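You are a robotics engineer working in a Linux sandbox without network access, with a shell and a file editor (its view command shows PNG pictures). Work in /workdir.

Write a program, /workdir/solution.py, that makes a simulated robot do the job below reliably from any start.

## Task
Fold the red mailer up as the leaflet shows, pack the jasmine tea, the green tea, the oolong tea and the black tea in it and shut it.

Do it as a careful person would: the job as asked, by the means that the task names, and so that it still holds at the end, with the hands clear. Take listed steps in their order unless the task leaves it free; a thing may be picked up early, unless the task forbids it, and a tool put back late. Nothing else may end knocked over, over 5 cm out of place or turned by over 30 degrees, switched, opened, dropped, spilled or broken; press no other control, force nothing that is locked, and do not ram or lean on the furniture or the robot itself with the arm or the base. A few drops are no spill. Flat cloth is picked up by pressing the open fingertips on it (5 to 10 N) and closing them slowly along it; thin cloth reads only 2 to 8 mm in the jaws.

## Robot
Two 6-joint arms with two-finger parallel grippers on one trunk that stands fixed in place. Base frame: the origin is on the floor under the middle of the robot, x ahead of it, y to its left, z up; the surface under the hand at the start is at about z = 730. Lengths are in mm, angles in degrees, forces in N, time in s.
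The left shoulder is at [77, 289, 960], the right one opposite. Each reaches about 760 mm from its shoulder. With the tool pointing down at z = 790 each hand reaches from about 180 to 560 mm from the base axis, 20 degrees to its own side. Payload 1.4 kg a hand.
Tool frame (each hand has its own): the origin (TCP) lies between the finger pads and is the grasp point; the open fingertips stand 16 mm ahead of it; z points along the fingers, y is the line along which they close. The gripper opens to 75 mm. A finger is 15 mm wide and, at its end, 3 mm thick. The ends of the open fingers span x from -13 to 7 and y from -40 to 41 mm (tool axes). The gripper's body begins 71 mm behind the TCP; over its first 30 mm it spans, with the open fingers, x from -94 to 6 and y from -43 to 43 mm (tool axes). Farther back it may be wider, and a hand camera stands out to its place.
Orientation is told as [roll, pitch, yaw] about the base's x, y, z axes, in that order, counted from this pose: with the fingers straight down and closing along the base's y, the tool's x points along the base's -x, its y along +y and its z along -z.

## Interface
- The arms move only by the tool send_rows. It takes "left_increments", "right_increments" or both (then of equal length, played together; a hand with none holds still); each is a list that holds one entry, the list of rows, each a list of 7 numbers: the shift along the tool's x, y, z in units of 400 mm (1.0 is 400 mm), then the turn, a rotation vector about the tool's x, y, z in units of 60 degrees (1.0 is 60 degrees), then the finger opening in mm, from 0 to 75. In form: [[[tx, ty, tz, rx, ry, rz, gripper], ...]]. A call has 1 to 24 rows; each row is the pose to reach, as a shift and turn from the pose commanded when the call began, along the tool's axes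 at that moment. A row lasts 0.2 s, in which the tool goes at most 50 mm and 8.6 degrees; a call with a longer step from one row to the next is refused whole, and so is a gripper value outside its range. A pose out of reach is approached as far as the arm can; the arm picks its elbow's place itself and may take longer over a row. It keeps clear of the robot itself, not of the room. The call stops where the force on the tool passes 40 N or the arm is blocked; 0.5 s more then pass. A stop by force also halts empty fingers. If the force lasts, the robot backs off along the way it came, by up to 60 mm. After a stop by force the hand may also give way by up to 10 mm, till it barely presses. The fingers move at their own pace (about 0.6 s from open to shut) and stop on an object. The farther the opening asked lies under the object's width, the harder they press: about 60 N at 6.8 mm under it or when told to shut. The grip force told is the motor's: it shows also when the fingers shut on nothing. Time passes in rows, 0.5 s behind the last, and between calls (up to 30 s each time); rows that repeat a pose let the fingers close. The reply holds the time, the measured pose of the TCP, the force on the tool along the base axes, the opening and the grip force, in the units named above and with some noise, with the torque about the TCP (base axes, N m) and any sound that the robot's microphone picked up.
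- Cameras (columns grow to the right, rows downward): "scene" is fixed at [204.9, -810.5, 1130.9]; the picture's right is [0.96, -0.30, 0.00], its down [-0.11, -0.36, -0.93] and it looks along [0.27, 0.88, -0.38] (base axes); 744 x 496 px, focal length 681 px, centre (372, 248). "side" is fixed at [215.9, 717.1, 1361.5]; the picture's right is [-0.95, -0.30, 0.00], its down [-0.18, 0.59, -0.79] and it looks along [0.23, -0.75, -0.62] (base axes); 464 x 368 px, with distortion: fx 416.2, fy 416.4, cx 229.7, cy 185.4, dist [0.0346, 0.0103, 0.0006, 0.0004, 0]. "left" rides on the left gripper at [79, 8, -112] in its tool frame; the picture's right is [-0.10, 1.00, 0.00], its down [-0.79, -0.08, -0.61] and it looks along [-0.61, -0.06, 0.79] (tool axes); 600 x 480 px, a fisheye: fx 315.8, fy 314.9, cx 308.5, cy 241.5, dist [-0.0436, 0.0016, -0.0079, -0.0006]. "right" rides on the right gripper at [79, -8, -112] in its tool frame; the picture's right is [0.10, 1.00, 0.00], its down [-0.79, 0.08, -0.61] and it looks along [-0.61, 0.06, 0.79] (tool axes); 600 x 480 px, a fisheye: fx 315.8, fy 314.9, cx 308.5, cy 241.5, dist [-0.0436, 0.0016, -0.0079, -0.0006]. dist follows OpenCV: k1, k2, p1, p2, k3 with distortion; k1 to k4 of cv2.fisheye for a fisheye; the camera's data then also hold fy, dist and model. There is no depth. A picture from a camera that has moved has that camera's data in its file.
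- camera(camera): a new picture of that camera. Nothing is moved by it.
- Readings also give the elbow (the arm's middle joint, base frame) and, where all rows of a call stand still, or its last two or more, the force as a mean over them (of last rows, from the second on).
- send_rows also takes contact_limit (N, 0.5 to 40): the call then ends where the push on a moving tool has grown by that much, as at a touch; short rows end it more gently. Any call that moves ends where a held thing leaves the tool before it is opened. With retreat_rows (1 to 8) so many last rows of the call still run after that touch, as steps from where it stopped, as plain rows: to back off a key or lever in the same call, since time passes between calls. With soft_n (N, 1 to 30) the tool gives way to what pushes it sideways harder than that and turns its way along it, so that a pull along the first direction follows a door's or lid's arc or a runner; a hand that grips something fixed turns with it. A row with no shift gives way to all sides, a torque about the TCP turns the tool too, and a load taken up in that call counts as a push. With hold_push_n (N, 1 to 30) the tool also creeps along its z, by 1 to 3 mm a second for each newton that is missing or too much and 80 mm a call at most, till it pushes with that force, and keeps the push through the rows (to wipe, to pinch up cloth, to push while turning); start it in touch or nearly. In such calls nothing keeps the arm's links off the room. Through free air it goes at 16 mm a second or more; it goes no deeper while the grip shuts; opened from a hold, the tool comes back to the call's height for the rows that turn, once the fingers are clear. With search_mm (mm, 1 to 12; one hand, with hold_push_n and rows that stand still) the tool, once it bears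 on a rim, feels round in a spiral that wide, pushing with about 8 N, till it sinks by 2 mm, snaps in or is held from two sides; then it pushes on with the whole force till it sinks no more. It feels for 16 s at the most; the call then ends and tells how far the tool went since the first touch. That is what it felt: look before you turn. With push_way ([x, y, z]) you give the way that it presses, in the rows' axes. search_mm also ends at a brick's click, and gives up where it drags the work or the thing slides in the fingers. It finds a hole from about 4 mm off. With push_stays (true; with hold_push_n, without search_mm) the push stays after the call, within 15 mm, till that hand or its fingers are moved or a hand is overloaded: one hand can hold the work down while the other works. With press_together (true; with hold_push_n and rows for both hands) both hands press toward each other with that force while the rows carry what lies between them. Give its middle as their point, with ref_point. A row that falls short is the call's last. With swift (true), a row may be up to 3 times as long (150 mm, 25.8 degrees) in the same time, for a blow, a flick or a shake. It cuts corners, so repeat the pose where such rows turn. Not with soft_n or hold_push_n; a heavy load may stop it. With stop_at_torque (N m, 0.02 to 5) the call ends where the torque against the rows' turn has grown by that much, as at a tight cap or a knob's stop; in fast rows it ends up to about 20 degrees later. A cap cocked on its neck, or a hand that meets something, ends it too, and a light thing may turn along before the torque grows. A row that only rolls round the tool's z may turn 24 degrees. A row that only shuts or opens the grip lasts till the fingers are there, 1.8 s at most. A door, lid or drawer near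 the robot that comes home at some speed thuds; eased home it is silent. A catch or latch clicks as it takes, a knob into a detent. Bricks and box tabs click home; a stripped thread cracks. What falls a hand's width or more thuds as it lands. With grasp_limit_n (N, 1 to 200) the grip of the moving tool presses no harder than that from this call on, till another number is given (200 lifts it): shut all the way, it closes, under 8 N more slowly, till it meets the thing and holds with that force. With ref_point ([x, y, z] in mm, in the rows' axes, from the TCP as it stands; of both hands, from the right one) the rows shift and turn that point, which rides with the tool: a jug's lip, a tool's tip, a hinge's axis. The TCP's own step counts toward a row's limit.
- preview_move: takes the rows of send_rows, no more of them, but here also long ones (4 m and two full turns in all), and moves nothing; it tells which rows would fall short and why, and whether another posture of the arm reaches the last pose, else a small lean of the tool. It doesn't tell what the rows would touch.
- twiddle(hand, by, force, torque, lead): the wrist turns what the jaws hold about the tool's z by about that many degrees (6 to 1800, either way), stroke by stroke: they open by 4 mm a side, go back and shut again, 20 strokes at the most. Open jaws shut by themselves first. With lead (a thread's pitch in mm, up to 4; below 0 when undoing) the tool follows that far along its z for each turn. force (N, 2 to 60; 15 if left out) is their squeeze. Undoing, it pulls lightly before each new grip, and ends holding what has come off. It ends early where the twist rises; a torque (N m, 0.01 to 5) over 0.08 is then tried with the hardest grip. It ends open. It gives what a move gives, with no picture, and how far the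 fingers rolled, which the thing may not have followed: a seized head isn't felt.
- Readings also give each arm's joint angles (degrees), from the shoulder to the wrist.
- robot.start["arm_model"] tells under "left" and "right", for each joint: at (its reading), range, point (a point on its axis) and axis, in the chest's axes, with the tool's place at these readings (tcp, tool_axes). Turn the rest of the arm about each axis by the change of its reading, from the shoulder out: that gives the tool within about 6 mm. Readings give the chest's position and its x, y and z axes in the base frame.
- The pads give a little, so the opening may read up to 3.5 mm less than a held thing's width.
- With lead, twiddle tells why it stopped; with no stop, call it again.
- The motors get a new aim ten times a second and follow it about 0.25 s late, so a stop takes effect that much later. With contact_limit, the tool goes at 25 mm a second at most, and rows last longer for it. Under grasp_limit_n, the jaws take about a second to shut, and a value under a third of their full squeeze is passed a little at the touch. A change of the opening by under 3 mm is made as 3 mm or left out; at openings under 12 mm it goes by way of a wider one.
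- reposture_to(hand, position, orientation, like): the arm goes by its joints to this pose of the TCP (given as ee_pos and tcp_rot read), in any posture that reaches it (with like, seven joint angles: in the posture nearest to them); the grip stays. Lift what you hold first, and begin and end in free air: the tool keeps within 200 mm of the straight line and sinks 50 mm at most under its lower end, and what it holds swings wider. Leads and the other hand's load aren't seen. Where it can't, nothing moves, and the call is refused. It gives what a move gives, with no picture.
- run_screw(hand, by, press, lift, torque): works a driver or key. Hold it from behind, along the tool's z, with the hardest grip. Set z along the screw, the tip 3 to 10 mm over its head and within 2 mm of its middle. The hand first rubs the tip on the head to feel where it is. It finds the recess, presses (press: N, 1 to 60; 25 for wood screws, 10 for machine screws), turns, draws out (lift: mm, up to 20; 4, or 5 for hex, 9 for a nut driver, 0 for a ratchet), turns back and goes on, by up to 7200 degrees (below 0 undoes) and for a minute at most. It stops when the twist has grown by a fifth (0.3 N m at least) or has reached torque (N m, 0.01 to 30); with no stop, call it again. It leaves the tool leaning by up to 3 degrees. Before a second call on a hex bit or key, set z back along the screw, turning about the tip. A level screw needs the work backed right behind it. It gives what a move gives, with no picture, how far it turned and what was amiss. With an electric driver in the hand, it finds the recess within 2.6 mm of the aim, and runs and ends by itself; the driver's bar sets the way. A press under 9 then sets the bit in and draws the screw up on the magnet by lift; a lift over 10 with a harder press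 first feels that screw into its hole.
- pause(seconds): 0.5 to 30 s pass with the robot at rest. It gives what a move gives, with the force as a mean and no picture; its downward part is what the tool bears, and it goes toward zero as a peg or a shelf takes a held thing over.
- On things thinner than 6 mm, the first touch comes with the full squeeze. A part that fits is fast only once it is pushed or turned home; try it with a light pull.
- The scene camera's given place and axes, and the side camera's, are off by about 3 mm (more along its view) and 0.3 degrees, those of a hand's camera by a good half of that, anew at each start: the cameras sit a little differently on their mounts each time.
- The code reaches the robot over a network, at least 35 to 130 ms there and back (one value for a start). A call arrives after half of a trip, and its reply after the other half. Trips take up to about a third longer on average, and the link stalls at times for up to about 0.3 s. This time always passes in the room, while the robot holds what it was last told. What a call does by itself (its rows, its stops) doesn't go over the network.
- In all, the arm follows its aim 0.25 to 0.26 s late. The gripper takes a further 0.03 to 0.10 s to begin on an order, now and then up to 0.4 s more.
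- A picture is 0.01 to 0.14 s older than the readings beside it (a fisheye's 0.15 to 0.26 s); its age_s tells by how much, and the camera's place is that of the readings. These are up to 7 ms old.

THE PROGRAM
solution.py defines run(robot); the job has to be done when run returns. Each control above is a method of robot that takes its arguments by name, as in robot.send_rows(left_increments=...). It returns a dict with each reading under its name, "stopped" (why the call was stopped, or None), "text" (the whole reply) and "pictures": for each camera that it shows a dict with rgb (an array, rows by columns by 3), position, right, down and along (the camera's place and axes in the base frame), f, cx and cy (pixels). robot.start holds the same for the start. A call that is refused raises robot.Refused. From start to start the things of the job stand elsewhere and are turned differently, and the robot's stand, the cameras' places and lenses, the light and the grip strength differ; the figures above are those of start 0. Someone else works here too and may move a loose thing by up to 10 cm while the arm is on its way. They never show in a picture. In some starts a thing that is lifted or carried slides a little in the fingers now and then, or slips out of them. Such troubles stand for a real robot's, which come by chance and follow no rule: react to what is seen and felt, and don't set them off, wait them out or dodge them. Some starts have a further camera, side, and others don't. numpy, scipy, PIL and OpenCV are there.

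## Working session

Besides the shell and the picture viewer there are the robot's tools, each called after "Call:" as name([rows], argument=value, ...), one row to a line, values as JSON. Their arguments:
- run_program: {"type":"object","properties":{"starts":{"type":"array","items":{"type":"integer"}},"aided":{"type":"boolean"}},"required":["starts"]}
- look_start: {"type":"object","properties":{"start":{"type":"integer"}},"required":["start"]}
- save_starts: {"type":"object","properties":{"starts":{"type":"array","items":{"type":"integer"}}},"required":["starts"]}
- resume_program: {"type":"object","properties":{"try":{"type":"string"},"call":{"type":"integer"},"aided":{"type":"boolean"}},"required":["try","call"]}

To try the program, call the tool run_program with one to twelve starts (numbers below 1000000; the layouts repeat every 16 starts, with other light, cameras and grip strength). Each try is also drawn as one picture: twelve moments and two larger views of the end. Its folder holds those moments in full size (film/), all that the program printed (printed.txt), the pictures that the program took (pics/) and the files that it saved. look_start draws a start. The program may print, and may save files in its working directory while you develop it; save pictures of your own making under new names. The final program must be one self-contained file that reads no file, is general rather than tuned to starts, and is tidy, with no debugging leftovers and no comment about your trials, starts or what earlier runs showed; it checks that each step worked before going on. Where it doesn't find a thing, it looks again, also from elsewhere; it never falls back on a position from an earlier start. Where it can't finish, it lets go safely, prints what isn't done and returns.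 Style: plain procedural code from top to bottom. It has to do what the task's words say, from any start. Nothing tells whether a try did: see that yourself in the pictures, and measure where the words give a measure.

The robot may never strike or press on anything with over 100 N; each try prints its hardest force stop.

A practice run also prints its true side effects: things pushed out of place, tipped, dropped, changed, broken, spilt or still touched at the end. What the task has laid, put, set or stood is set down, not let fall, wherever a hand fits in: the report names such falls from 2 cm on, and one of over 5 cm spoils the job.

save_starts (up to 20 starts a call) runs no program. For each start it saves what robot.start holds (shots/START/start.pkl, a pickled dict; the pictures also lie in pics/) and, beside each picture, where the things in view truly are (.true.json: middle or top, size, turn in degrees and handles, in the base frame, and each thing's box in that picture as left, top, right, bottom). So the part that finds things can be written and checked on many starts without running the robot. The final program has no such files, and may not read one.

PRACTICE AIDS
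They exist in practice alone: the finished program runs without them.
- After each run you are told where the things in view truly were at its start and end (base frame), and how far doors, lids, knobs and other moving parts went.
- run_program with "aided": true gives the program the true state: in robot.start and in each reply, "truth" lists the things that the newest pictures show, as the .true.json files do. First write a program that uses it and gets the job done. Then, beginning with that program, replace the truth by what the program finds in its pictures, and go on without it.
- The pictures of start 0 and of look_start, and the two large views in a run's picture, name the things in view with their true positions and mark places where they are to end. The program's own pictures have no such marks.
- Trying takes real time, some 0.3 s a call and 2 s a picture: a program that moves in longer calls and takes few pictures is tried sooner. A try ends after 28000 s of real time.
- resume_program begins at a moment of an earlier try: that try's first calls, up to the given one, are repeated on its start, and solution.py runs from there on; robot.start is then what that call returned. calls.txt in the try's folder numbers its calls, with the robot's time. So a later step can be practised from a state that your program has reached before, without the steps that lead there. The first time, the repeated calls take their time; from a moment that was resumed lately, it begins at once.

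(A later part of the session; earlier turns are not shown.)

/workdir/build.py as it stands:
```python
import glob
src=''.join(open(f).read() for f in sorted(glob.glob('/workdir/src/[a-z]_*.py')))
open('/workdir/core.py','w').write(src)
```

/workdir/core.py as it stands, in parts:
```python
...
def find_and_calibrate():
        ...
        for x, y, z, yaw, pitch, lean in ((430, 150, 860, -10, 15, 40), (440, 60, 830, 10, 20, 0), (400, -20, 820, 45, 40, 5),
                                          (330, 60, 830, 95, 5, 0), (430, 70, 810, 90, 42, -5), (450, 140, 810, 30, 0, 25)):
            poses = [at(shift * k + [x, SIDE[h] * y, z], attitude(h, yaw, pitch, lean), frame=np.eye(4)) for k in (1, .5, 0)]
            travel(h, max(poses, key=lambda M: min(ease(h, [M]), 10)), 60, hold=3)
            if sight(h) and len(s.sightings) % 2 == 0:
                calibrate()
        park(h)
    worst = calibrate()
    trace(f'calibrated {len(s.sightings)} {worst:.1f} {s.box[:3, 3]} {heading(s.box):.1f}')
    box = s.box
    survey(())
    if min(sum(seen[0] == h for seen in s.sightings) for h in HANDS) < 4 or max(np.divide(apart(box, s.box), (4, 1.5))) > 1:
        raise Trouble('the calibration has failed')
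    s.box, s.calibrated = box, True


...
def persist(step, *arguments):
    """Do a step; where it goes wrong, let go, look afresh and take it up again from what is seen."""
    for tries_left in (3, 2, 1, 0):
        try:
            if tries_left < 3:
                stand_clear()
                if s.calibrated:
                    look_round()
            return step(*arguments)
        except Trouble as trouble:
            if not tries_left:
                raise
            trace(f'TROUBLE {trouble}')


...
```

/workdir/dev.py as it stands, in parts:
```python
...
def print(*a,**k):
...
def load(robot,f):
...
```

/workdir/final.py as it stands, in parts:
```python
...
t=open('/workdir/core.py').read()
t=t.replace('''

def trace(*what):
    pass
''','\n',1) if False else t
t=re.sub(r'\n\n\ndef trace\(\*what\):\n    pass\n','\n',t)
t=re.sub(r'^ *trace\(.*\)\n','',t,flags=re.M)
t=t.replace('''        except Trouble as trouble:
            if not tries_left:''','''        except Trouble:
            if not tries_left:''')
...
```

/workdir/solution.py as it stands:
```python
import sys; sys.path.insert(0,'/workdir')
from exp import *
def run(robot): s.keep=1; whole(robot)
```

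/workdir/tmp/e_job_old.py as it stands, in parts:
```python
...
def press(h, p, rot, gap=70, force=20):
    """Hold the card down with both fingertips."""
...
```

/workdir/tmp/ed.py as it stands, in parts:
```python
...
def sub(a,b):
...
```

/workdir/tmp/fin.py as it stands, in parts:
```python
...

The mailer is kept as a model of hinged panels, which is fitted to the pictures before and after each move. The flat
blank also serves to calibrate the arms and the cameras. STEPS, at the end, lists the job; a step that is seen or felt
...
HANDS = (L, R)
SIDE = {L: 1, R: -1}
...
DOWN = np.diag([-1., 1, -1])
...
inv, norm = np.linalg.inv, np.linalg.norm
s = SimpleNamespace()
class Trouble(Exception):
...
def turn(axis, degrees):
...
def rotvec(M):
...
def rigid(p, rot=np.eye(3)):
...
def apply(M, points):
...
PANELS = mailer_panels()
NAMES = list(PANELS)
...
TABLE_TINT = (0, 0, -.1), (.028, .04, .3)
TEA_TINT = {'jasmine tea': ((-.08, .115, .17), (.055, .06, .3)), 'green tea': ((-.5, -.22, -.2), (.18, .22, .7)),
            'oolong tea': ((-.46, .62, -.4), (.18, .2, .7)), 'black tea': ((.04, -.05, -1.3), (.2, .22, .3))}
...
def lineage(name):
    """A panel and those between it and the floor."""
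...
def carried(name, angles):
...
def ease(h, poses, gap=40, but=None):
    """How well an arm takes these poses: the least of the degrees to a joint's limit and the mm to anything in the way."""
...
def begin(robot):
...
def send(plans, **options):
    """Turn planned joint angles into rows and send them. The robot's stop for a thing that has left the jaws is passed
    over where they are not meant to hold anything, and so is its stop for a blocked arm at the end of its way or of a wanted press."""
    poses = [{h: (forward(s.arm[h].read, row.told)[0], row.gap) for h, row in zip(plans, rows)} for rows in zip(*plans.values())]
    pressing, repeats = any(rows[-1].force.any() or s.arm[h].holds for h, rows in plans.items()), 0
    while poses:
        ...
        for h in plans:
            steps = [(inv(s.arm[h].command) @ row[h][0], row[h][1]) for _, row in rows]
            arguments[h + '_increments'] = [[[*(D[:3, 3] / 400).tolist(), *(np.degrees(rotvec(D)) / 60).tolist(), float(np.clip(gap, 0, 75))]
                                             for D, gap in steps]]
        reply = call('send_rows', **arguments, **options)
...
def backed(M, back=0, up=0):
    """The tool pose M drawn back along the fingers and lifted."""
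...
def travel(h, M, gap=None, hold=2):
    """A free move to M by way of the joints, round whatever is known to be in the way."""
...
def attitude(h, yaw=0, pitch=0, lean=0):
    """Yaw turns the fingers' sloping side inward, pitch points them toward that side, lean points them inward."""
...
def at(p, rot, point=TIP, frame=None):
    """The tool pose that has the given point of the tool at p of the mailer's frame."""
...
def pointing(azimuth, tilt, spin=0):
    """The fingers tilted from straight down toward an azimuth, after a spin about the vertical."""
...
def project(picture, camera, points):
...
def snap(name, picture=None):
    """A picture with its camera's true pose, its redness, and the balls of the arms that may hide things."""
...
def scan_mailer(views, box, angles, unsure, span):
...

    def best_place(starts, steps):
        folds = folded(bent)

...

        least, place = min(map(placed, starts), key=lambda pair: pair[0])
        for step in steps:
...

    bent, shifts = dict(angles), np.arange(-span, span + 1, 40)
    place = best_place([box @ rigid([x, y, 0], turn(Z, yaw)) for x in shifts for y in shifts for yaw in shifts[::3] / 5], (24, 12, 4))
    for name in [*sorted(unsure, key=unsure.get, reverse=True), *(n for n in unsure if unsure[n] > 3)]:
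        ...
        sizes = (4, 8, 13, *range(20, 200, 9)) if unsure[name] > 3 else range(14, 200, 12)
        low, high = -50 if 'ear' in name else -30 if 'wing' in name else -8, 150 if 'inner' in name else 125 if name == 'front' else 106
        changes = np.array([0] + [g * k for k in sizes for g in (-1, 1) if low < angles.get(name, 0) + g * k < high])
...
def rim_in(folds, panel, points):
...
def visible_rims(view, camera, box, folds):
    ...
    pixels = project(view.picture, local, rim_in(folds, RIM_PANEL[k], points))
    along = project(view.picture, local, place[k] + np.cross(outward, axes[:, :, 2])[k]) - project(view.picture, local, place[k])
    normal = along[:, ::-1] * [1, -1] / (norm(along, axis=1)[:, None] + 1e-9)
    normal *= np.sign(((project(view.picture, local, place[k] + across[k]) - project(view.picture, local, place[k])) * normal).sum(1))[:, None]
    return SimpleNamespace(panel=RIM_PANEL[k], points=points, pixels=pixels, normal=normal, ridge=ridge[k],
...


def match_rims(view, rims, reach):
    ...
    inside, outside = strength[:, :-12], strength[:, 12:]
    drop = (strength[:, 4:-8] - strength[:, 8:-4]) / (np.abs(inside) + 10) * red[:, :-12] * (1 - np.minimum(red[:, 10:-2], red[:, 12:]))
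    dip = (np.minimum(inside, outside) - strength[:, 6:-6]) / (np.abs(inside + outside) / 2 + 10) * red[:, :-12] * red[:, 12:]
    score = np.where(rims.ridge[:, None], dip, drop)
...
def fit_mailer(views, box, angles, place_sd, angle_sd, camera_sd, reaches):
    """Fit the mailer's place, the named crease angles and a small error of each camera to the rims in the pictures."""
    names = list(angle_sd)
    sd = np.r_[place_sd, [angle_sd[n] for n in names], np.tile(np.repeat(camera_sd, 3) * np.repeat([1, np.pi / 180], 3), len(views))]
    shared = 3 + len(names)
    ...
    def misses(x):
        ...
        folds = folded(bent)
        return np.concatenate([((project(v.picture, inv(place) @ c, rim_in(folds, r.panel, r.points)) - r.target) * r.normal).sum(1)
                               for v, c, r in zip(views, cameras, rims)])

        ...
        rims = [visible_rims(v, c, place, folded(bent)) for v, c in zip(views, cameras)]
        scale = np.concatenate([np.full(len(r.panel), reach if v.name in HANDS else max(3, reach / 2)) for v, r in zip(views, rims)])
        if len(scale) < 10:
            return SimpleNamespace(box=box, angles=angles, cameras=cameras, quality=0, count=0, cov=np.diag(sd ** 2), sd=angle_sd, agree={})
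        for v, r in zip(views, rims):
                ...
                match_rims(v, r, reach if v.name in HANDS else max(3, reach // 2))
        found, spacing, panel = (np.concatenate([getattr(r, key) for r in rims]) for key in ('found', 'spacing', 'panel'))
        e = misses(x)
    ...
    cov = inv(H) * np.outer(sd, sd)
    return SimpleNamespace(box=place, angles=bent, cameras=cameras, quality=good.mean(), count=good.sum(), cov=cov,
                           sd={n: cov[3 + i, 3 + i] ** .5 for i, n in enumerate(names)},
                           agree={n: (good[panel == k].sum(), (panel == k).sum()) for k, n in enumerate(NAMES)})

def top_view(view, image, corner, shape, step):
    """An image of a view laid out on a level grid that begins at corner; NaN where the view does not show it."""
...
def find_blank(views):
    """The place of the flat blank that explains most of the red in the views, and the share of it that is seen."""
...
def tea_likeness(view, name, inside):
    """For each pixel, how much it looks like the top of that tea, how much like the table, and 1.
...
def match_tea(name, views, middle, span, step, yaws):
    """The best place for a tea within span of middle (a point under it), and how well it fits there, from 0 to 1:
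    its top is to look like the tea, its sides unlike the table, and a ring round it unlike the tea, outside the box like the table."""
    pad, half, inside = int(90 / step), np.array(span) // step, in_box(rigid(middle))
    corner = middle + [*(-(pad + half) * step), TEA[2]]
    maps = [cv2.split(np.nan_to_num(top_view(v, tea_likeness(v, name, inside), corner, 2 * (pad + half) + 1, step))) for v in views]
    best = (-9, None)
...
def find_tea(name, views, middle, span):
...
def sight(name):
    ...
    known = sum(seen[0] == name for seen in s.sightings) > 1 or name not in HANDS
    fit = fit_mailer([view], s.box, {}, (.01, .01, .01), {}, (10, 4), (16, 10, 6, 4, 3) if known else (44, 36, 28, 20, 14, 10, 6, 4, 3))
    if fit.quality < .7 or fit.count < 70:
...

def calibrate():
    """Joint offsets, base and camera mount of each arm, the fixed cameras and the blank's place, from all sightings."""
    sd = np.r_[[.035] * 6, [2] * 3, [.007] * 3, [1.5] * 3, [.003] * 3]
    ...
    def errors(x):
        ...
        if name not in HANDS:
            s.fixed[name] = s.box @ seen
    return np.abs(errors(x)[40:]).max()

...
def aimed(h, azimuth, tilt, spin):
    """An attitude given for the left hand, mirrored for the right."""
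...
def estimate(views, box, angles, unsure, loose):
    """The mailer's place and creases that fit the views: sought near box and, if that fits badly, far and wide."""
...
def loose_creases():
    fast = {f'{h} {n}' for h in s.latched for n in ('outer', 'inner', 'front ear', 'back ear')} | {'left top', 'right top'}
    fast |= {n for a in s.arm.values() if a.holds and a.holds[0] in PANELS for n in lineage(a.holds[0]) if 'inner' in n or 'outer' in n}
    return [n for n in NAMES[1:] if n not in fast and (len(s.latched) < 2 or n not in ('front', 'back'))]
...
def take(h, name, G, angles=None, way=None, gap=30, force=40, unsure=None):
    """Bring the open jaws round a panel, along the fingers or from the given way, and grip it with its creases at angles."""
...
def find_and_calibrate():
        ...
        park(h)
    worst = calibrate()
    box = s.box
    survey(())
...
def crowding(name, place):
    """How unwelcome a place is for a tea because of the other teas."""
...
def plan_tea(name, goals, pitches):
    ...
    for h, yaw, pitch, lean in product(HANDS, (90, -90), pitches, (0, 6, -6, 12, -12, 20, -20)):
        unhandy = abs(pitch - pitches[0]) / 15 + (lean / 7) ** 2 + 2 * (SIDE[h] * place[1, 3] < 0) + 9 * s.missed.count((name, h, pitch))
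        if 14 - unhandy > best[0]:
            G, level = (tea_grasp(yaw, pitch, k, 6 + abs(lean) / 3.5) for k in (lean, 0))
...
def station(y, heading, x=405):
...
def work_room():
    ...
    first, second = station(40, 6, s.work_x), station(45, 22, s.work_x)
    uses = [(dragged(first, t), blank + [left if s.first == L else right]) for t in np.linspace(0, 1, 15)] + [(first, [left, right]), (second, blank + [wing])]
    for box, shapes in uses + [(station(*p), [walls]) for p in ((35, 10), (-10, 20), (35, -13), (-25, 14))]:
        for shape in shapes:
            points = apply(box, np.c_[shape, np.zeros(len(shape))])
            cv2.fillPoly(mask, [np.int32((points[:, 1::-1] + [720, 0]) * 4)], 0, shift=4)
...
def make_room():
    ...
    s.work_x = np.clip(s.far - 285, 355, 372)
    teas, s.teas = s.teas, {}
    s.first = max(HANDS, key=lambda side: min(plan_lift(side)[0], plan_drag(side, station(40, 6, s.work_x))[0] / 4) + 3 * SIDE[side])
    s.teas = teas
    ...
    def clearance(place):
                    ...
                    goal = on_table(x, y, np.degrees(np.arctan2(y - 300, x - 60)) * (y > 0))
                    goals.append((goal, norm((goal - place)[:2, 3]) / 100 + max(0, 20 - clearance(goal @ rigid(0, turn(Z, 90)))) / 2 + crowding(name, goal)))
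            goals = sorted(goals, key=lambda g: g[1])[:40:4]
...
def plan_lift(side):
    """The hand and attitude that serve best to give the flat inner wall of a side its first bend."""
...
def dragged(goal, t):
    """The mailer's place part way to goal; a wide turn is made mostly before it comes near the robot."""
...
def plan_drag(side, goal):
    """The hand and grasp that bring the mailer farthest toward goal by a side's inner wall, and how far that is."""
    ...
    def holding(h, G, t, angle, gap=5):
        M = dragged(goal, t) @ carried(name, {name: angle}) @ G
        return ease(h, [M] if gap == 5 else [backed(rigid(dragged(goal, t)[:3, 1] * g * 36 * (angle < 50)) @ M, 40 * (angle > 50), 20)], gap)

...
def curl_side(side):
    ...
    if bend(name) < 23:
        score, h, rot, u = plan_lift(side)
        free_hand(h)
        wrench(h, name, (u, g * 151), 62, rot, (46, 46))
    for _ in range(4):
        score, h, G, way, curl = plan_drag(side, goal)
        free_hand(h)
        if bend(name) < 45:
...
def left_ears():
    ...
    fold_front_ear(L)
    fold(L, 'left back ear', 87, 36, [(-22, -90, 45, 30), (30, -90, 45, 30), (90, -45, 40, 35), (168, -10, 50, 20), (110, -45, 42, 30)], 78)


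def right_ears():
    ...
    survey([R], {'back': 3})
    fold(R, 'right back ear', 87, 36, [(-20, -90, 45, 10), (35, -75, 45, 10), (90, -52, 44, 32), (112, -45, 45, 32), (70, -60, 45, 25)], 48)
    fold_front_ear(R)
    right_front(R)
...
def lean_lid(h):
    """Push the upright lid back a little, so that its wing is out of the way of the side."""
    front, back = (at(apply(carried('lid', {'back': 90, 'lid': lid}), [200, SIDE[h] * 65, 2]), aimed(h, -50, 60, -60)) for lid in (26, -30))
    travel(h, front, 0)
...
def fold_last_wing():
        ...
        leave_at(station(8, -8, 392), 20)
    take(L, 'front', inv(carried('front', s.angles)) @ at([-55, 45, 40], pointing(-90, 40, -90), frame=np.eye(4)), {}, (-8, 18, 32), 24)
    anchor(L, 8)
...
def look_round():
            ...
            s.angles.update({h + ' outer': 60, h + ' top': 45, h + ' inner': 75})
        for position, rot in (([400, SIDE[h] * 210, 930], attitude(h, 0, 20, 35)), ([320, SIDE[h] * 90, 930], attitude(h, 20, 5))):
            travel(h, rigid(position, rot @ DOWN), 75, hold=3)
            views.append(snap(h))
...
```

```bash
cd /workdir; cat > tmp/e1.py <<'E'
from ed import *
sub('''    """Turn planned joint angles into rows and send them. The robot's stop for a thing that has left the jaws is passed
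    over where they are not meant to hold anything, and so is its stop for a blocked arm at the end of its way or of a wanted press."""''',
'''    """Turn planned joint angles into rows and send them. The robot's stop for a thing that has left the jaws is passed
    over where they are not meant to hold anything, and so is its stop for a blocked arm at the end of its way or of a
    wanted press."""''')
sub('''            arguments[h + '_increments'] = [[[*(D[:3, 3] / 400).tolist(), *(np.degrees(rotvec(D)) / 60).tolist(), float(np.clip(gap, 0, 75))]
                                             for D, gap in steps]]''',
'''            arguments[h + '_increments'] = [[np.r_[D[:3, 3] / 400, np.degrees(rotvec(D)) / 60, np.clip(gap, 0, 75)].tolist()
                                             for D, gap in steps]]''')
sub('''    place = best_place([box @ rigid([x, y, 0], turn(Z, yaw)) for x in shifts for y in shifts for yaw in shifts[::3] / 5], (24, 12, 4))''',
'''    guesses = [box @ rigid([x, y, 0], turn(Z, yaw)) for x in shifts for y in shifts for yaw in shifts[::3] / 5]
    place = best_place(guesses, (24, 12, 4))''')
sub("def best_place(starts, steps):","def best_place(guesses, steps):")
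sub("min(map(placed, starts)","min(map(placed, guesses)")
sub('''        low, high = -50 if 'ear' in name else -30 if 'wing' in name else -8, 150 if 'inner' in name else 125 if name == 'front' else 106''',
'''        low = -50 if 'ear' in name else -30 if 'wing' in name else -8
        high = 150 if 'inner' in name else 125 if name == 'front' else 106''')
sub('''    along = project(view.picture, local, place[k] + np.cross(outward, axes[:, :, 2])[k]) - project(view.picture, local, place[k])
''','''    middle = project(view.picture, local, place[k])
    along = project(view.picture, local, place[k] + np.cross(outward, axes[:, :, 2])[k]) - middle
''')
sub('''(project(view.picture, local, place[k] + across[k]) - project(view.picture, local, place[k]))''','''(project(view.picture, local, place[k] + across[k]) - middle)''')
sub('''    drop = (strength[:, 4:-8] - strength[:, 8:-4]) / (np.abs(inside) + 10) * red[:, :-12] * (1 - np.minimum(red[:, 10:-2], red[:, 12:]))''',
'''    drop = (strength[:, 4:-8] - strength[:, 8:-4]) / (np.abs(inside) + 10)
    drop *= red[:, :-12] * (1 - np.minimum(red[:, 10:-2], red[:, 12:]))''')
sub('''    sd = np.r_[place_sd, [angle_sd[n] for n in names], np.tile(np.repeat(camera_sd, 3) * np.repeat([1, np.pi / 180], 3), len(views))]''',
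'''    sd = np.r_[place_sd, list(angle_sd.values()), np.tile(np.repeat([camera_sd[0], np.radians(camera_sd[1])], 3), len(views))]''')
sub('''        return np.concatenate([((project(v.picture, inv(place) @ c, rim_in(folds, r.panel, r.points)) - r.target) * r.normal).sum(1)
                               for v, c, r in zip(views, cameras, rims)])''',
'''        pixels = [project(v.picture, inv(place) @ c, rim_in(folds, r.panel, r.points)) for v, c, r in zip(views, cameras, rims)]
        return np.concatenate([((p - r.target) * r.normal).sum(1) for p, r in zip(pixels, rims)])''')
sub('''        scale = np.concatenate([np.full(len(r.panel), reach if v.name in HANDS else max(3, reach / 2)) for v, r in zip(views, rims)])''',
'''        scale = np.repeat([reach if v.name in HANDS else max(3, reach / 2) for v in views], [len(r.panel) for r in rims])''')
sub("quality=0, count=0, cov=np.diag(sd ** 2), sd=angle_sd, agree={})","quality=0)")
sub('''        found, spacing, panel = (np.concatenate([getattr(r, key) for r in rims]) for key in ('found', 'spacing', 'panel'))''',
'''        found, spacing = np.concatenate([r.found for r in rims]), np.concatenate([r.spacing for r in rims])''')
sub('''count=good.sum(), cov=cov,
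                           sd={n: cov[3 + i, 3 + i] ** .5 for i, n in enumerate(names)},
                           agree={n: (good[panel == k].sum(), (panel == k).sum()) for k, n in enumerate(NAMES)})''','''count=good.sum(), cov=cov)''')
sub('''    its top is to look like the tea, its sides unlike the table, and a ring round it unlike the tea, outside the box like the table."""''',
'''    its top is to look like the tea, its sides unlike the table, and a ring round it unlike the tea and, outside the
    box, like the table."""''')
sub('''    maps = [cv2.split(np.nan_to_num(top_view(v, tea_likeness(v, name, inside), corner, 2 * (pad + half) + 1, step))) for v in views]''',
'''    shape = 2 * (pad + half) + 1
    maps = [cv2.split(np.nan_to_num(top_view(v, tea_likeness(v, name, inside), corner, shape, step))) for v in views]''')
sub('''    fit = fit_mailer([view], s.box, {}, (.01, .01, .01), {}, (10, 4), (16, 10, 6, 4, 3) if known else (44, 36, 28, 20, 14, 10, 6, 4, 3))''',
'''    reaches = (16, 10, 6, 4, 3) if known else (44, 36, 28, 20, 14, 10, 6, 4, 3)
    fit = fit_mailer([view], s.box, {}, (.01, .01, .01), {}, (10, 4), reaches)''')
sub('''            s.fixed[name] = s.box @ seen
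    return np.abs(errors(x)[40:]).max()''','''            s.fixed[name] = s.box @ seen''')
sub("    worst = calibrate()\n","    calibrate()\n")
sub(" {worst:.1f}","")
sub('''    fast |= {n for a in s.arm.values() if a.holds and a.holds[0] in PANELS for n in lineage(a.holds[0]) if 'inner' in n or 'outer' in n}''',
'''    held = [a.holds[0] for a in s.arm.values() if a.holds and a.holds[0] in PANELS]
    fast |= {n for name in held for n in lineage(name) if 'inner' in n or 'outer' in n}''')
sub('''        unhandy = abs(pitch - pitches[0]) / 15 + (lean / 7) ** 2 + 2 * (SIDE[h] * place[1, 3] < 0) + 9 * s.missed.count((name, h, pitch))''',
'''        unhandy = abs(pitch - pitches[0]) / 15 + (lean / 7) ** 2 + 2 * (SIDE[h] * place[1, 3] < 0)
        unhandy += 9 * s.missed.count((name, h, pitch))''')
sub('''    uses = [(dragged(first, t), blank + [left if s.first == L else right]) for t in np.linspace(0, 1, 15)] + [(first, [left, right]), (second, blank + [wing])]
    for box, shapes in uses + [(station(*p), [walls]) for p in ((35, 10), (-10, 20), (35, -13), (-25, 14))]:''',
'''    uses = [(dragged(first, t), blank + [left if s.first == L else right]) for t in np.linspace(0, 1, 15)]
    uses += [(first, [left, right]), (second, blank + [wing])]
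    uses += [(station(*p), [walls]) for p in ((35, 10), (-10, 20), (35, -13), (-25, 14))]
    for box, shapes in uses:''')
sub('''    teas, s.teas = s.teas, {}
    s.first = max(HANDS, key=lambda side: min(plan_lift(side)[0], plan_drag(side, station(40, 6, s.work_x))[0] / 4) + 3 * SIDE[side])''',
'''    teas, s.teas, middle = s.teas, {}, station(40, 6, s.work_x)
    s.first = max(HANDS, key=lambda side: min(plan_lift(side)[0], plan_drag(side, middle)[0] / 4) + 3 * SIDE[side])''')
sub('''                    goals.append((goal, norm((goal - place)[:2, 3]) / 100 + max(0, 20 - clearance(goal @ rigid(0, turn(Z, 90)))) / 2 + crowding(name, goal)))''',
'''                    tight = max(0, 20 - clearance(goal @ rigid(0, turn(Z, 90))))
                    goals.append((goal, norm((goal - place)[:2, 3]) / 100 + tight / 2 + crowding(name, goal)))''')
sub('''        M = dragged(goal, t) @ carried(name, {name: angle}) @ G
        return ease(h, [M] if gap == 5 else [backed(rigid(dragged(goal, t)[:3, 1] * g * 36 * (angle < 50)) @ M, 40 * (angle > 50), 20)], gap)''',
'''        box = dragged(goal, t)
        M = box @ carried(name, {name: angle}) @ G
        return ease(h, [M] if gap == 5 else [backed(rigid(box[:3, 1] * g * 36 * (angle < 50)) @ M, 40 * (angle > 50), 20)], gap)''')
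sub('''(30, -90, 45, 30), (90, -45, 40, 35), (168, -10, 50, 20), (110, -45, 42, 30)], 78)''','''(30, -90, 45, 30), (90, -45, 40, 35), (168, -10, 50, 20),
                                      (110, -45, 42, 30)], 78)''')
sub('''(90, -52, 44, 32), (112, -45, 45, 32), (70, -60, 45, 25)], 48)''','''(90, -52, 44, 32), (112, -45, 45, 32),
                                       (70, -60, 45, 25)], 48)''')
sub('''    front, back = (at(apply(carried('lid', {'back': 90, 'lid': lid}), [200, SIDE[h] * 65, 2]), aimed(h, -50, 60, -60)) for lid in (26, -30))''',
'''    rot = aimed(h, -50, 60, -60)
    front, back = (at(apply(carried('lid', {'back': 90, 'lid': lid}), [200, SIDE[h] * 65, 2]), rot) for lid in (26, -30))''')
sub('''    take(L, 'front', inv(carried('front', s.angles)) @ at([-55, 45, 40], pointing(-90, 40, -90), frame=np.eye(4)), {}, (-8, 18, 32), 24)''',
'''    G = inv(carried('front', s.angles)) @ at([-55, 45, 40], pointing(-90, 40, -90), frame=np.eye(4))
    take(L, 'front', G, {}, (-8, 18, 32), 24)''')
sub('''        for position, rot in (([400, SIDE[h] * 210, 930], attitude(h, 0, 20, 35)), ([320, SIDE[h] * 90, 930], attitude(h, 20, 5))):
            travel(h, rigid(position, rot @ DOWN), 75, hold=3)''',
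'''        for x, y, rot in ((400, 210, attitude(h, 0, 20, 35)), (320, 90, attitude(h, 20, 5))):
            travel(h, rigid([x, SIDE[h] * y, 930], rot @ DOWN), 75, hold=3)''')
sub("        score, h, rot, u = plan_lift(side)\n        trace(f'lift {side} {h} {score:.0f} {u} {rot[:, 2]}')","        _, h, rot, u = plan_lift(side)\n        trace(f'lift {side} {h} {u} {rot[:, 2]}')")
sub("        score, h, G, way, curl = plan_drag(side, goal)\n        trace(f'take {side} {h} {score:.0f} {way:.1f} {curl}')","        _, h, G, way, curl = plan_drag(side, goal)\n        trace(f'take {side} {h} {way:.1f} {curl}')")
E
cd tmp; python e1.py; cd ..; python build.py; python final.py tmp/fin.py; python tmp/unused.py tmp/fin.py | grep -v ^kw; awk 'length>130' tmp/fin.py; grep -n "trace" tmp/fin.py; 
cat > tmp/eq.py <<'E'
# old and new seeing code give the same fit
import sys,glob,pickle,importlib.util,numpy as np,types
def mod(name,text):
    m=types.ModuleType(name); exec(text,m.__dict__); return m
old=mod('o',''.join(open(f).read() for f in sorted(glob.glob('/workdir/old/v131/[a-z]_*.py')))); new=mod('n',open('/workdir/tmp/fin.py').read())
st=pickle.load(open(sorted(glob.glob('/workdir/shots/*/start.pkl'))[0],'rb'))
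for m in (old,new):
    class Rb:
        start=st; Refused=KeyError
        def reposture_to(self,**k): return {**st,'text':''}
    st.setdefault('text','')
    m.begin(Rb())
    v=[m.snap(c,p) for c,p in st['pictures'].items()]
    m.s.box,sh=m.find_blank(v[:1]); f=m.estimate(v,m.s.box,{}, {'front':10},['front','back'])
    print(f.box[:3,3],f.angles,f.quality, m.find_tea('green tea',v,(455,0,730),(235,520))[1])
E
python tmp/eq.py
```

```text
46:    return v if n < 1e-9 else v / n * np.arctan2(n, (np.trace(M[:3, :3]) - 1) / 2)
[4.05729782e+02 1.11367553e-01 7.30000000e+02] {'front': np.float64(-0.0963091285613707), 'back': np.int64(0)} 0.9174950298210736 0.6866744
[4.05729782e+02 1.11367554e-01 7.30000000e+02] {'front': np.float64(-0.0963091343349705), 'back': np.int64(0)} 0.9174950298210736 0.6866744
```

```bash
cd /workdir; cat > tmp/e1.py <<'E'
from ed import *
sub("""            trace(f'TROUBLE {trouble}')
""","""            print(f'Trying again because {trouble}.')
            trace(f'TROUBLE {trouble}')
""")
E
cd tmp; python e1.py; cd ..; python build.py; python - <<'E'
t=open('/workdir/final.py').read()
i=t.index("t=t.replace('''\n\ndef trace"); j=t.index("t=re.sub(r'\\n\\n\\ndef trace")
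t=t[:i]+t[j:]
i=t.index("t=t.replace('''        except Trouble"); j=t.index("head=")
t=t[:i]+t[j:]
open('/workdir/final.py','w').write(t)
E
python final.py; python -c "
import ast;ast.parse(open('/workdir/solution.py').read())"; head -20 solution.py; tail -45 solution.py; mkdir -p old/v133; cp src/* solution.py old/v133/
```

```text
"""Fold the red mailer, pack the four teas in it and shut it.

The mailer is kept as a model of hinged panels, which is fitted to the pictures before and after each move. The flat
blank also serves to calibrate the arms and the cameras. STEPS, at the end, lists the job; a step that is seen or felt
to have gone wrong is taken up again from what the cameras then show.
"""
import re
from contextlib import suppress
from itertools import product
from types import SimpleNamespace

import cv2
import numpy as np
from scipy.optimize import least_squares
from scipy.spatial.transform import Rotation

L, R = 'left', 'right'
HANDS = (L, R)
SIDE = {L: 1, R: -1}
OTHER = {L: R, R: L}
            views.append(snap(h))
        park(h)
    survey((), {name: 12 for name in loose_creases()}, views)


def persist(step, *arguments):
    """Do a step; where it goes wrong, let go, look afresh and take it up again from what is seen."""
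    for tries_left in (3, 2, 1, 0):
        try:
            if tries_left < 3:
                stand_clear()
                if s.calibrated:
                    look_round()
            return step(*arguments)
        except Trouble as trouble:
            if not tries_left:
                raise
            print(f'Trying again because {trouble}.')


def curl_sides():
    for side in (s.first, OTHER[s.first]):
        if side not in s.curled or max(np.divide(apart(s.box, station(40, 6, s.work_x)), (40, 15))) > 1:
            curl_side(side)


STEPS = [('find the mailer', find_and_calibrate), ('make room', make_room), ('crease the sides', curl_sides),
         ('raise the back wall', raise_back), ('raise the front wall', raise_front),
         ('fold the left ears', left_ears), ('fold the right ears', right_ears),
         ('roll in the left wall', left_wall), ('roll in the right wall', right_wall),
         *((f'pack the {name}', pack, name) for name in TEA_TINT),
         ('fold the flaps of the lid', fold_flaps), ('fold the last wing', fold_last_wing), ('shut the lid', shut, L)]


def run(robot):
    begin(robot)
    for k, (_, *step) in enumerate(STEPS):
        try:
            persist(*step)
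        except Trouble as trouble:
            print(f'Stopped because {trouble}. Not done: ' + ', '.join(title for title, *_ in STEPS[k:]) + '.')
            with suppress(Trouble):
                stand_clear()
            return
    print('The mailer is folded, packed and shut.')
```

Call:
run_program(starts=[64,65,66,67,68,69,70,71,72,73,74,75])

```text
start 64: the program ran to its end; ended at 1175 s after 775 calls; force stops 0; side effects: none; picture: runs/133_start64/film.png
truly, at the start (base frame, mm): red mailer middle [413.0, -2.0, 731.0], turned -88.0 degrees; jasmine tea middle [325.0, 313.0, 740.0], turned -120.0 degrees; red mailer inside top [417.0, -2.0, 732.0], turned -88.0 degrees; green tea middle [300.0, -216.0, 740.0], turned 145.0 degrees; oolong tea middle [523.0, 220.0, 740.0], turned 164.0 degrees; black tea middle [454.0, -304.0, 740.0], turned 18.0 degrees; red mailer left wall top middle [407.0, 151.0, 731.0], turned to 0.0 degrees (shut 90.0, open 0.0); red mailer left inner wall middle [406.0, 183.0, 731.0], turned to 0.0 degrees (shut 90.0, open 0.0); red mailer left outer wall middle [408.0, 119.0, 731.0], turned to -0.0 degrees (shut 90.0, open 0.0); red mailer left front ear middle [325.0, 109.0, 731.0], turned to -0.0 degrees (shut 90.0, open 0.0); red mailer left back ear middle [493.0, 115.0, 731.0], turned to 0.0 degrees (shut 90.0, open 0.0); red mailer right front ear middle [333.0, -119.0, 731.0], turned to -0.0 degrees (shut 90.0, open 0.0); red mailer front wall middle [328.0, -5.0, 731.0], turned to 0.0 degrees (shut 90.0, open 0.0); red mailer right wall top middle [419.0, -155.0, 731.0], turned to 0.0 degrees (shut 90.0, open 0.0); red mailer right outer wall middle [418.0, -123.0, 731.0], turned to -0.0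 degrees (shut 90.0, open 0.0); red mailer right inner wall middle [420.0, -187.0, 731.0], turned to 0.0 degrees (shut 90.0, open 0.0)
truly, at the end (base frame, mm): red mailer left wall top middle [399.0, 97.0, 790.0], turned to 87.9 degrees (shut 90.0, open 0.0); red mailer right wall top middle [378.0, -80.0, 790.0], turned to 88.9 degrees (shut 90.0, open 0.0); red mailer left outer wall middle [399.0, 100.0, 761.0], turned to 89.5 degrees (shut 90.0, open 0.0); red mailer left lid wing middle [398.0, 89.0, 766.0], turned to 94.2 degrees (shut 90.0, open 0.0); red mailer left inner wall middle [399.0, 94.0, 761.0], turned to 91.4 degrees (shut 90.0, open 0.0); red mailer right outer wall middle [378.0, -83.0, 761.0], turned to 89.5 degrees (shut 90.0, open 0.0); red mailer right lid wing middle [379.0, -73.0, 766.0], turned to 91.2 degrees (shut 90.0, open 0.0); red mailer right inner wall middle [378.0, -77.0, 761.0], turned to 90.4 degrees (shut 90.0, open 0.0); red mailer lid middle [389.0, 8.0, 788.0], turned to 90.7 degrees (shut 90.0, open 0.0); red mailer front wall middle [332.0, 15.0, 760.0], turned to 89.1 degrees (shut 90.0, open 0.0); red mailer tuck flap middle [335.0, 15.0, 760.0], turned to 88.9 degrees (shut 90.0, open 0.0)
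truly, parts that move: red mailer left wall top turns from 90 (shut) to 0 (open) degrees: 0 at the start, -1.8 to 90.9 on the way, 87.9 at the end; red mailer left inner wall turns from 90 (shut) to 0 (open) degrees: 0 at the start, 0 to 136.6 on the way, 91.4 at the end; red mailer left outer wall turns from 90 (shut) to 0 (open) degrees: -0 at the start, -2 to 90.5 on the way, 89.5 at the end; red mailer left front ear turns from 90 (shut) to 0 (open) degrees: -0 at the start, -72.3 to 166.9 on the way, 89.5 at the end; red mailer left back ear turns from 90 (shut) to 0 (open) degrees: 0 at the start, -1.2 to 158.2 on the way, 89.5 at the end; red mailer right front ear turns from 90 (shut) to 0 (open) degrees: -0 at the start, -72.3 to 172 on the way, 89.5 at the end; red mailer front wall turns from 90 (shut) to 0 (open) degrees: 0 at the start, 0 to 164.7 on the way, 89.1 at the end; red mailer right wall top turns from 90 (shut) to 0 (open) degrees: 0 at the start, -2.2 to 92.5 on the way, 88.9 at the end
The mailer is folded, packed and shut.

start 65: the program ran to its end; ended at 1033 s after 719 calls; force stops 1, the hardest at 95 N; side effects: none; picture: runs/133_start65/film.png
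truly, at the start (base frame, mm): red mailer middle [333.0, -17.0, 731.0], turned -107.0 degrees; jasmine tea middle [250.0, 349.0, 740.0], turned -163.0 degrees; red mailer inside top [337.0, -19.0, 732.0], turned -107.0 degrees; green tea middle [354.0, -274.0, 740.0], turned 140.0 degrees; oolong tea middle [361.0, 295.0, 740.0], turned -147.0 degrees; black tea middle [464.0, -277.0, 740.0], turned -173.0 degrees; red mailer right outer wall middle [298.0, -134.0, 731.0], turned to -0.0 degrees (shut 90.0, open 0.0); red mailer left front ear middle [286.0, 116.0, 731.0], turned to -0.0 degrees (shut 90.0, open 0.0); red mailer left outer wall middle [369.0, 99.0, 731.0], turned to -0.0 degrees (shut 90.0, open 0.0); red mailer right wall top middle [289.0, -164.0, 731.0], turned to 0.0 degrees (shut 90.0, open 0.0); red mailer left wall top middle [378.0, 130.0, 731.0], turned to 0.0 degrees (shut 90.0, open 0.0); red mailer right back ear middle [381.0, -151.0, 731.0], turned to 0.0 degrees (shut 90.0, open 0.0); red mailer left inner wall middle [387.0, 160.0, 731.0], turned to 0.0 degrees (shut 90.0, open 0.0); red mailer right inner wall middle [280.0, -195.0, 731.0], turned to 0.0 degrees (shut 90.0, open 0.0); red mailer right front ear middle [220.0, -102.0, 731.0], turned to -0.0 degrees (shut 90.0, open 0.0); red mailer front wall middle [252.0, 7.0, 731.0], turned to 0.0 degrees (shut 90.0, open 0.0)
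truly, at the end (base frame, mm): red mailer middle [428.0, 37.0, 731.0], turned -108.0 degrees; jasmine tea middle [250.0, 349.0, 740.0], turned -163.0 degrees; red mailer inside top [432.0, 36.0, 732.0], turned -108.0 degrees; green tea middle [354.0, -286.0, 740.0], turned 90.0 degrees; oolong tea middle [368.0, 342.0, 740.0], turned -82.0 degrees; black tea middle [464.0, -277.0, 740.0], turned -173.0 degrees; red mailer right lid wing middle [494.0, -94.0, 836.0], turned to -1.2 degrees (shut 90.0, open 0.0); red mailer left inner wall middle [472.0, 171.0, 785.0], turned to 79.5 degrees (shut 90.0, open 0.0); red mailer left front ear middle [416.0, 151.0, 764.0], turned to 52.9 degrees (shut 90.0, open 0.0); red mailer right inner wall middle [375.0, -124.0, 757.0], turned to 61.4 degrees (shut 90.0, open 0.0); red mailer left wall top middle [474.0, 178.0, 756.0], turned to 6.7 degrees (shut 90.0, open 0.0); red mailer right wall top middle [380.0, -109.0, 731.0], turned to 0.8 degrees (shut 90.0, open 0.0); red mailer right back ear middle [443.0, -79.0, 764.0], turned to 46.9 degrees (shut 90.0, open 0.0); red mailer front wall middle [366.0, 58.0, 759.0], turned to 71.4 degrees (shut 90.0, open 0.0); red mailer left outer wall middle [465.0, 150.0, 743.0], turned to 23.5 degrees (shut 90.0, open 0.0); red mailer right front ear middle [360.0, -36.0, 765.0], turned to 87.7 degrees (shut 90.0, open 0.0)
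truly, parts that move: red mailer right outer wall turns from 90 (shut) to 0 (open) degrees: -0 at the start, -2.7 to 2.9 on the way, 0.1 at the end; red mailer left front ear turns from 90 (shut) to 0 (open) degrees: -0 at the start, -52.8 to 92.6 on the way, 52.9 at the end; red mailer left outer wall turns from 90 (shut) to 0 (open) degrees: -0 at the start, -2.4 to 75.9 on the way, 23.5 at the end; red mailer right wall top turns from 90 (shut) to 0 (open) degrees: 0 at the start, -1 to 9.5 on the way, 0.8 at the end; red mailer left wall top turns from 90 (shut) to 0 (open) degrees: 0 at the start, -1 to 18.5 on the way, 6.7 at the end; red mailer right back ear turns from 90 (shut) to 0 (open) degrees: 0 at the start, -1.3 to 114.9 on the way, 46.9 at the end; red mailer left inner wall turns from 90 (shut) to 0 (open) degrees: 0 at the start, 0 to 154.8 on the way, 79.5 at the end; red mailer right inner wall turns from 90 (shut) to 0 (open) degrees: 0 at the start, 0 to 121.7 on the way, 61.4 at the end
Trying again because the crease of the left inner stands at only 18 degrees.
Trying again because the crease of the front stands at only 15 degrees.
Trying again because the mailer has slid in the right hand.
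Trying again because the left wall is not between the jaws.
Trying again because the hands would meet.
Trying again because the hands would meet.
Stopped because the hands would meet. Not done: roll in the left wall, roll in the right wall, pack the jasmine tea, pack the green tea, pack the oolong tea, pack the black tea, fold the flaps of the lid, fold the last wing, shut the lid.

start 66: the program ran to its end; ended at 1156 s after 793 calls; force stops 1, the hardest at 40 N; side effects: none; picture: runs/133_start66/film.png
truly, at the start (base frame, mm): red mailer middle [425.0, -145.0, 731.0], turned -68.0 degrees; jasmine tea middle [581.0, 240.0, 740.0], turned -18.0 degrees; red mailer inside top [429.0, -144.0, 732.0], turned -68.0 degrees; green tea middle [445.0, -438.0, 740.0], turned 117.0 degrees; oolong tea middle [480.0, 175.0, 740.0], turned -55.0 degrees; black tea middle [657.0, -346.0, 740.0], turned 92.0 degrees; red mailer right front ear middle [391.0, -283.0, 731.0], turned to -0.0 degrees (shut 90.0, open 0.0); red mailer right outer wall middle [471.0, -258.0, 731.0], turned to -0.0 degrees (shut 90.0, open 0.0); red mailer right wall top middle [484.0, -287.0, 731.0], turned to 0.0 degrees (shut 90.0, open 0.0); red mailer right inner wall middle [496.0, -317.0, 731.0], turned to 0.0 degrees (shut 90.0, open 0.0); red mailer front wall middle [346.0, -178.0, 731.0], turned to 0.0 degrees (shut 90.0, open 0.0); red mailer right back ear middle [546.0, -219.0, 731.0], turned to 0.0 degrees (shut 90.0, open 0.0); red mailer back wall middle [504.0, -113.0, 731.0], turned to -0.0 degrees (shut 90.0, open 0.0); red mailer left front ear middle [304.0, -72.0, 731.0], turned to -0.0 degrees (shut 90.0, open 0.0); red mailer left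 outer wall middle [379.0, -33.0, 731.0], turned to -0.0 degrees (shut 90.0, open 0.0); red mailer right lid wing middle [623.0, -177.0, 731.0], turned to 0.0 degrees (shut 90.0, open 0.0)
truly, at the end (base frame, mm): red mailer left wall top middle [403.0, 96.0, 790.0], turned to 87.6 degrees (shut 90.0, open 0.0); red mailer right wall top middle [383.0, -82.0, 790.0], turned to 86.5 degrees (shut 90.0, open 0.0); red mailer left outer wall middle [403.0, 98.0, 761.0], turned to 89.5 degrees (shut 90.0, open 0.0); red mailer left lid wing middle [402.0, 87.0, 766.0], turned to 93.0 degrees (shut 90.0, open 0.0); red mailer right outer wall middle [383.0, -85.0, 761.0], turned to 89.5 degrees (shut 90.0, open 0.0); red mailer right lid wing middle [384.0, -75.0, 766.0], turned to 89.6 degrees (shut 90.0, open 0.0); red mailer left inner wall middle [403.0, 92.0, 761.0], turned to 91.7 degrees (shut 90.0, open 0.0); red mailer right inner wall middle [383.0, -79.0, 761.0], turned to 92.8 degrees (shut 90.0, open 0.0); red mailer lid middle [393.0, 7.0, 788.0], turned to 91.0 degrees (shut 90.0, open 0.0); red mailer front wall middle [337.0, 13.0, 760.0], turned to 89.1 degrees (shut 90.0, open 0.0); red mailer tuck flap middle [339.0, 13.0, 759.0], turned to 88.7 degrees (shut 90.0, open 0.0); red mailer back wall middle [448.0, 0.0, 761.0], turned to 91.3 degrees (shut 90.0, open 0.0)
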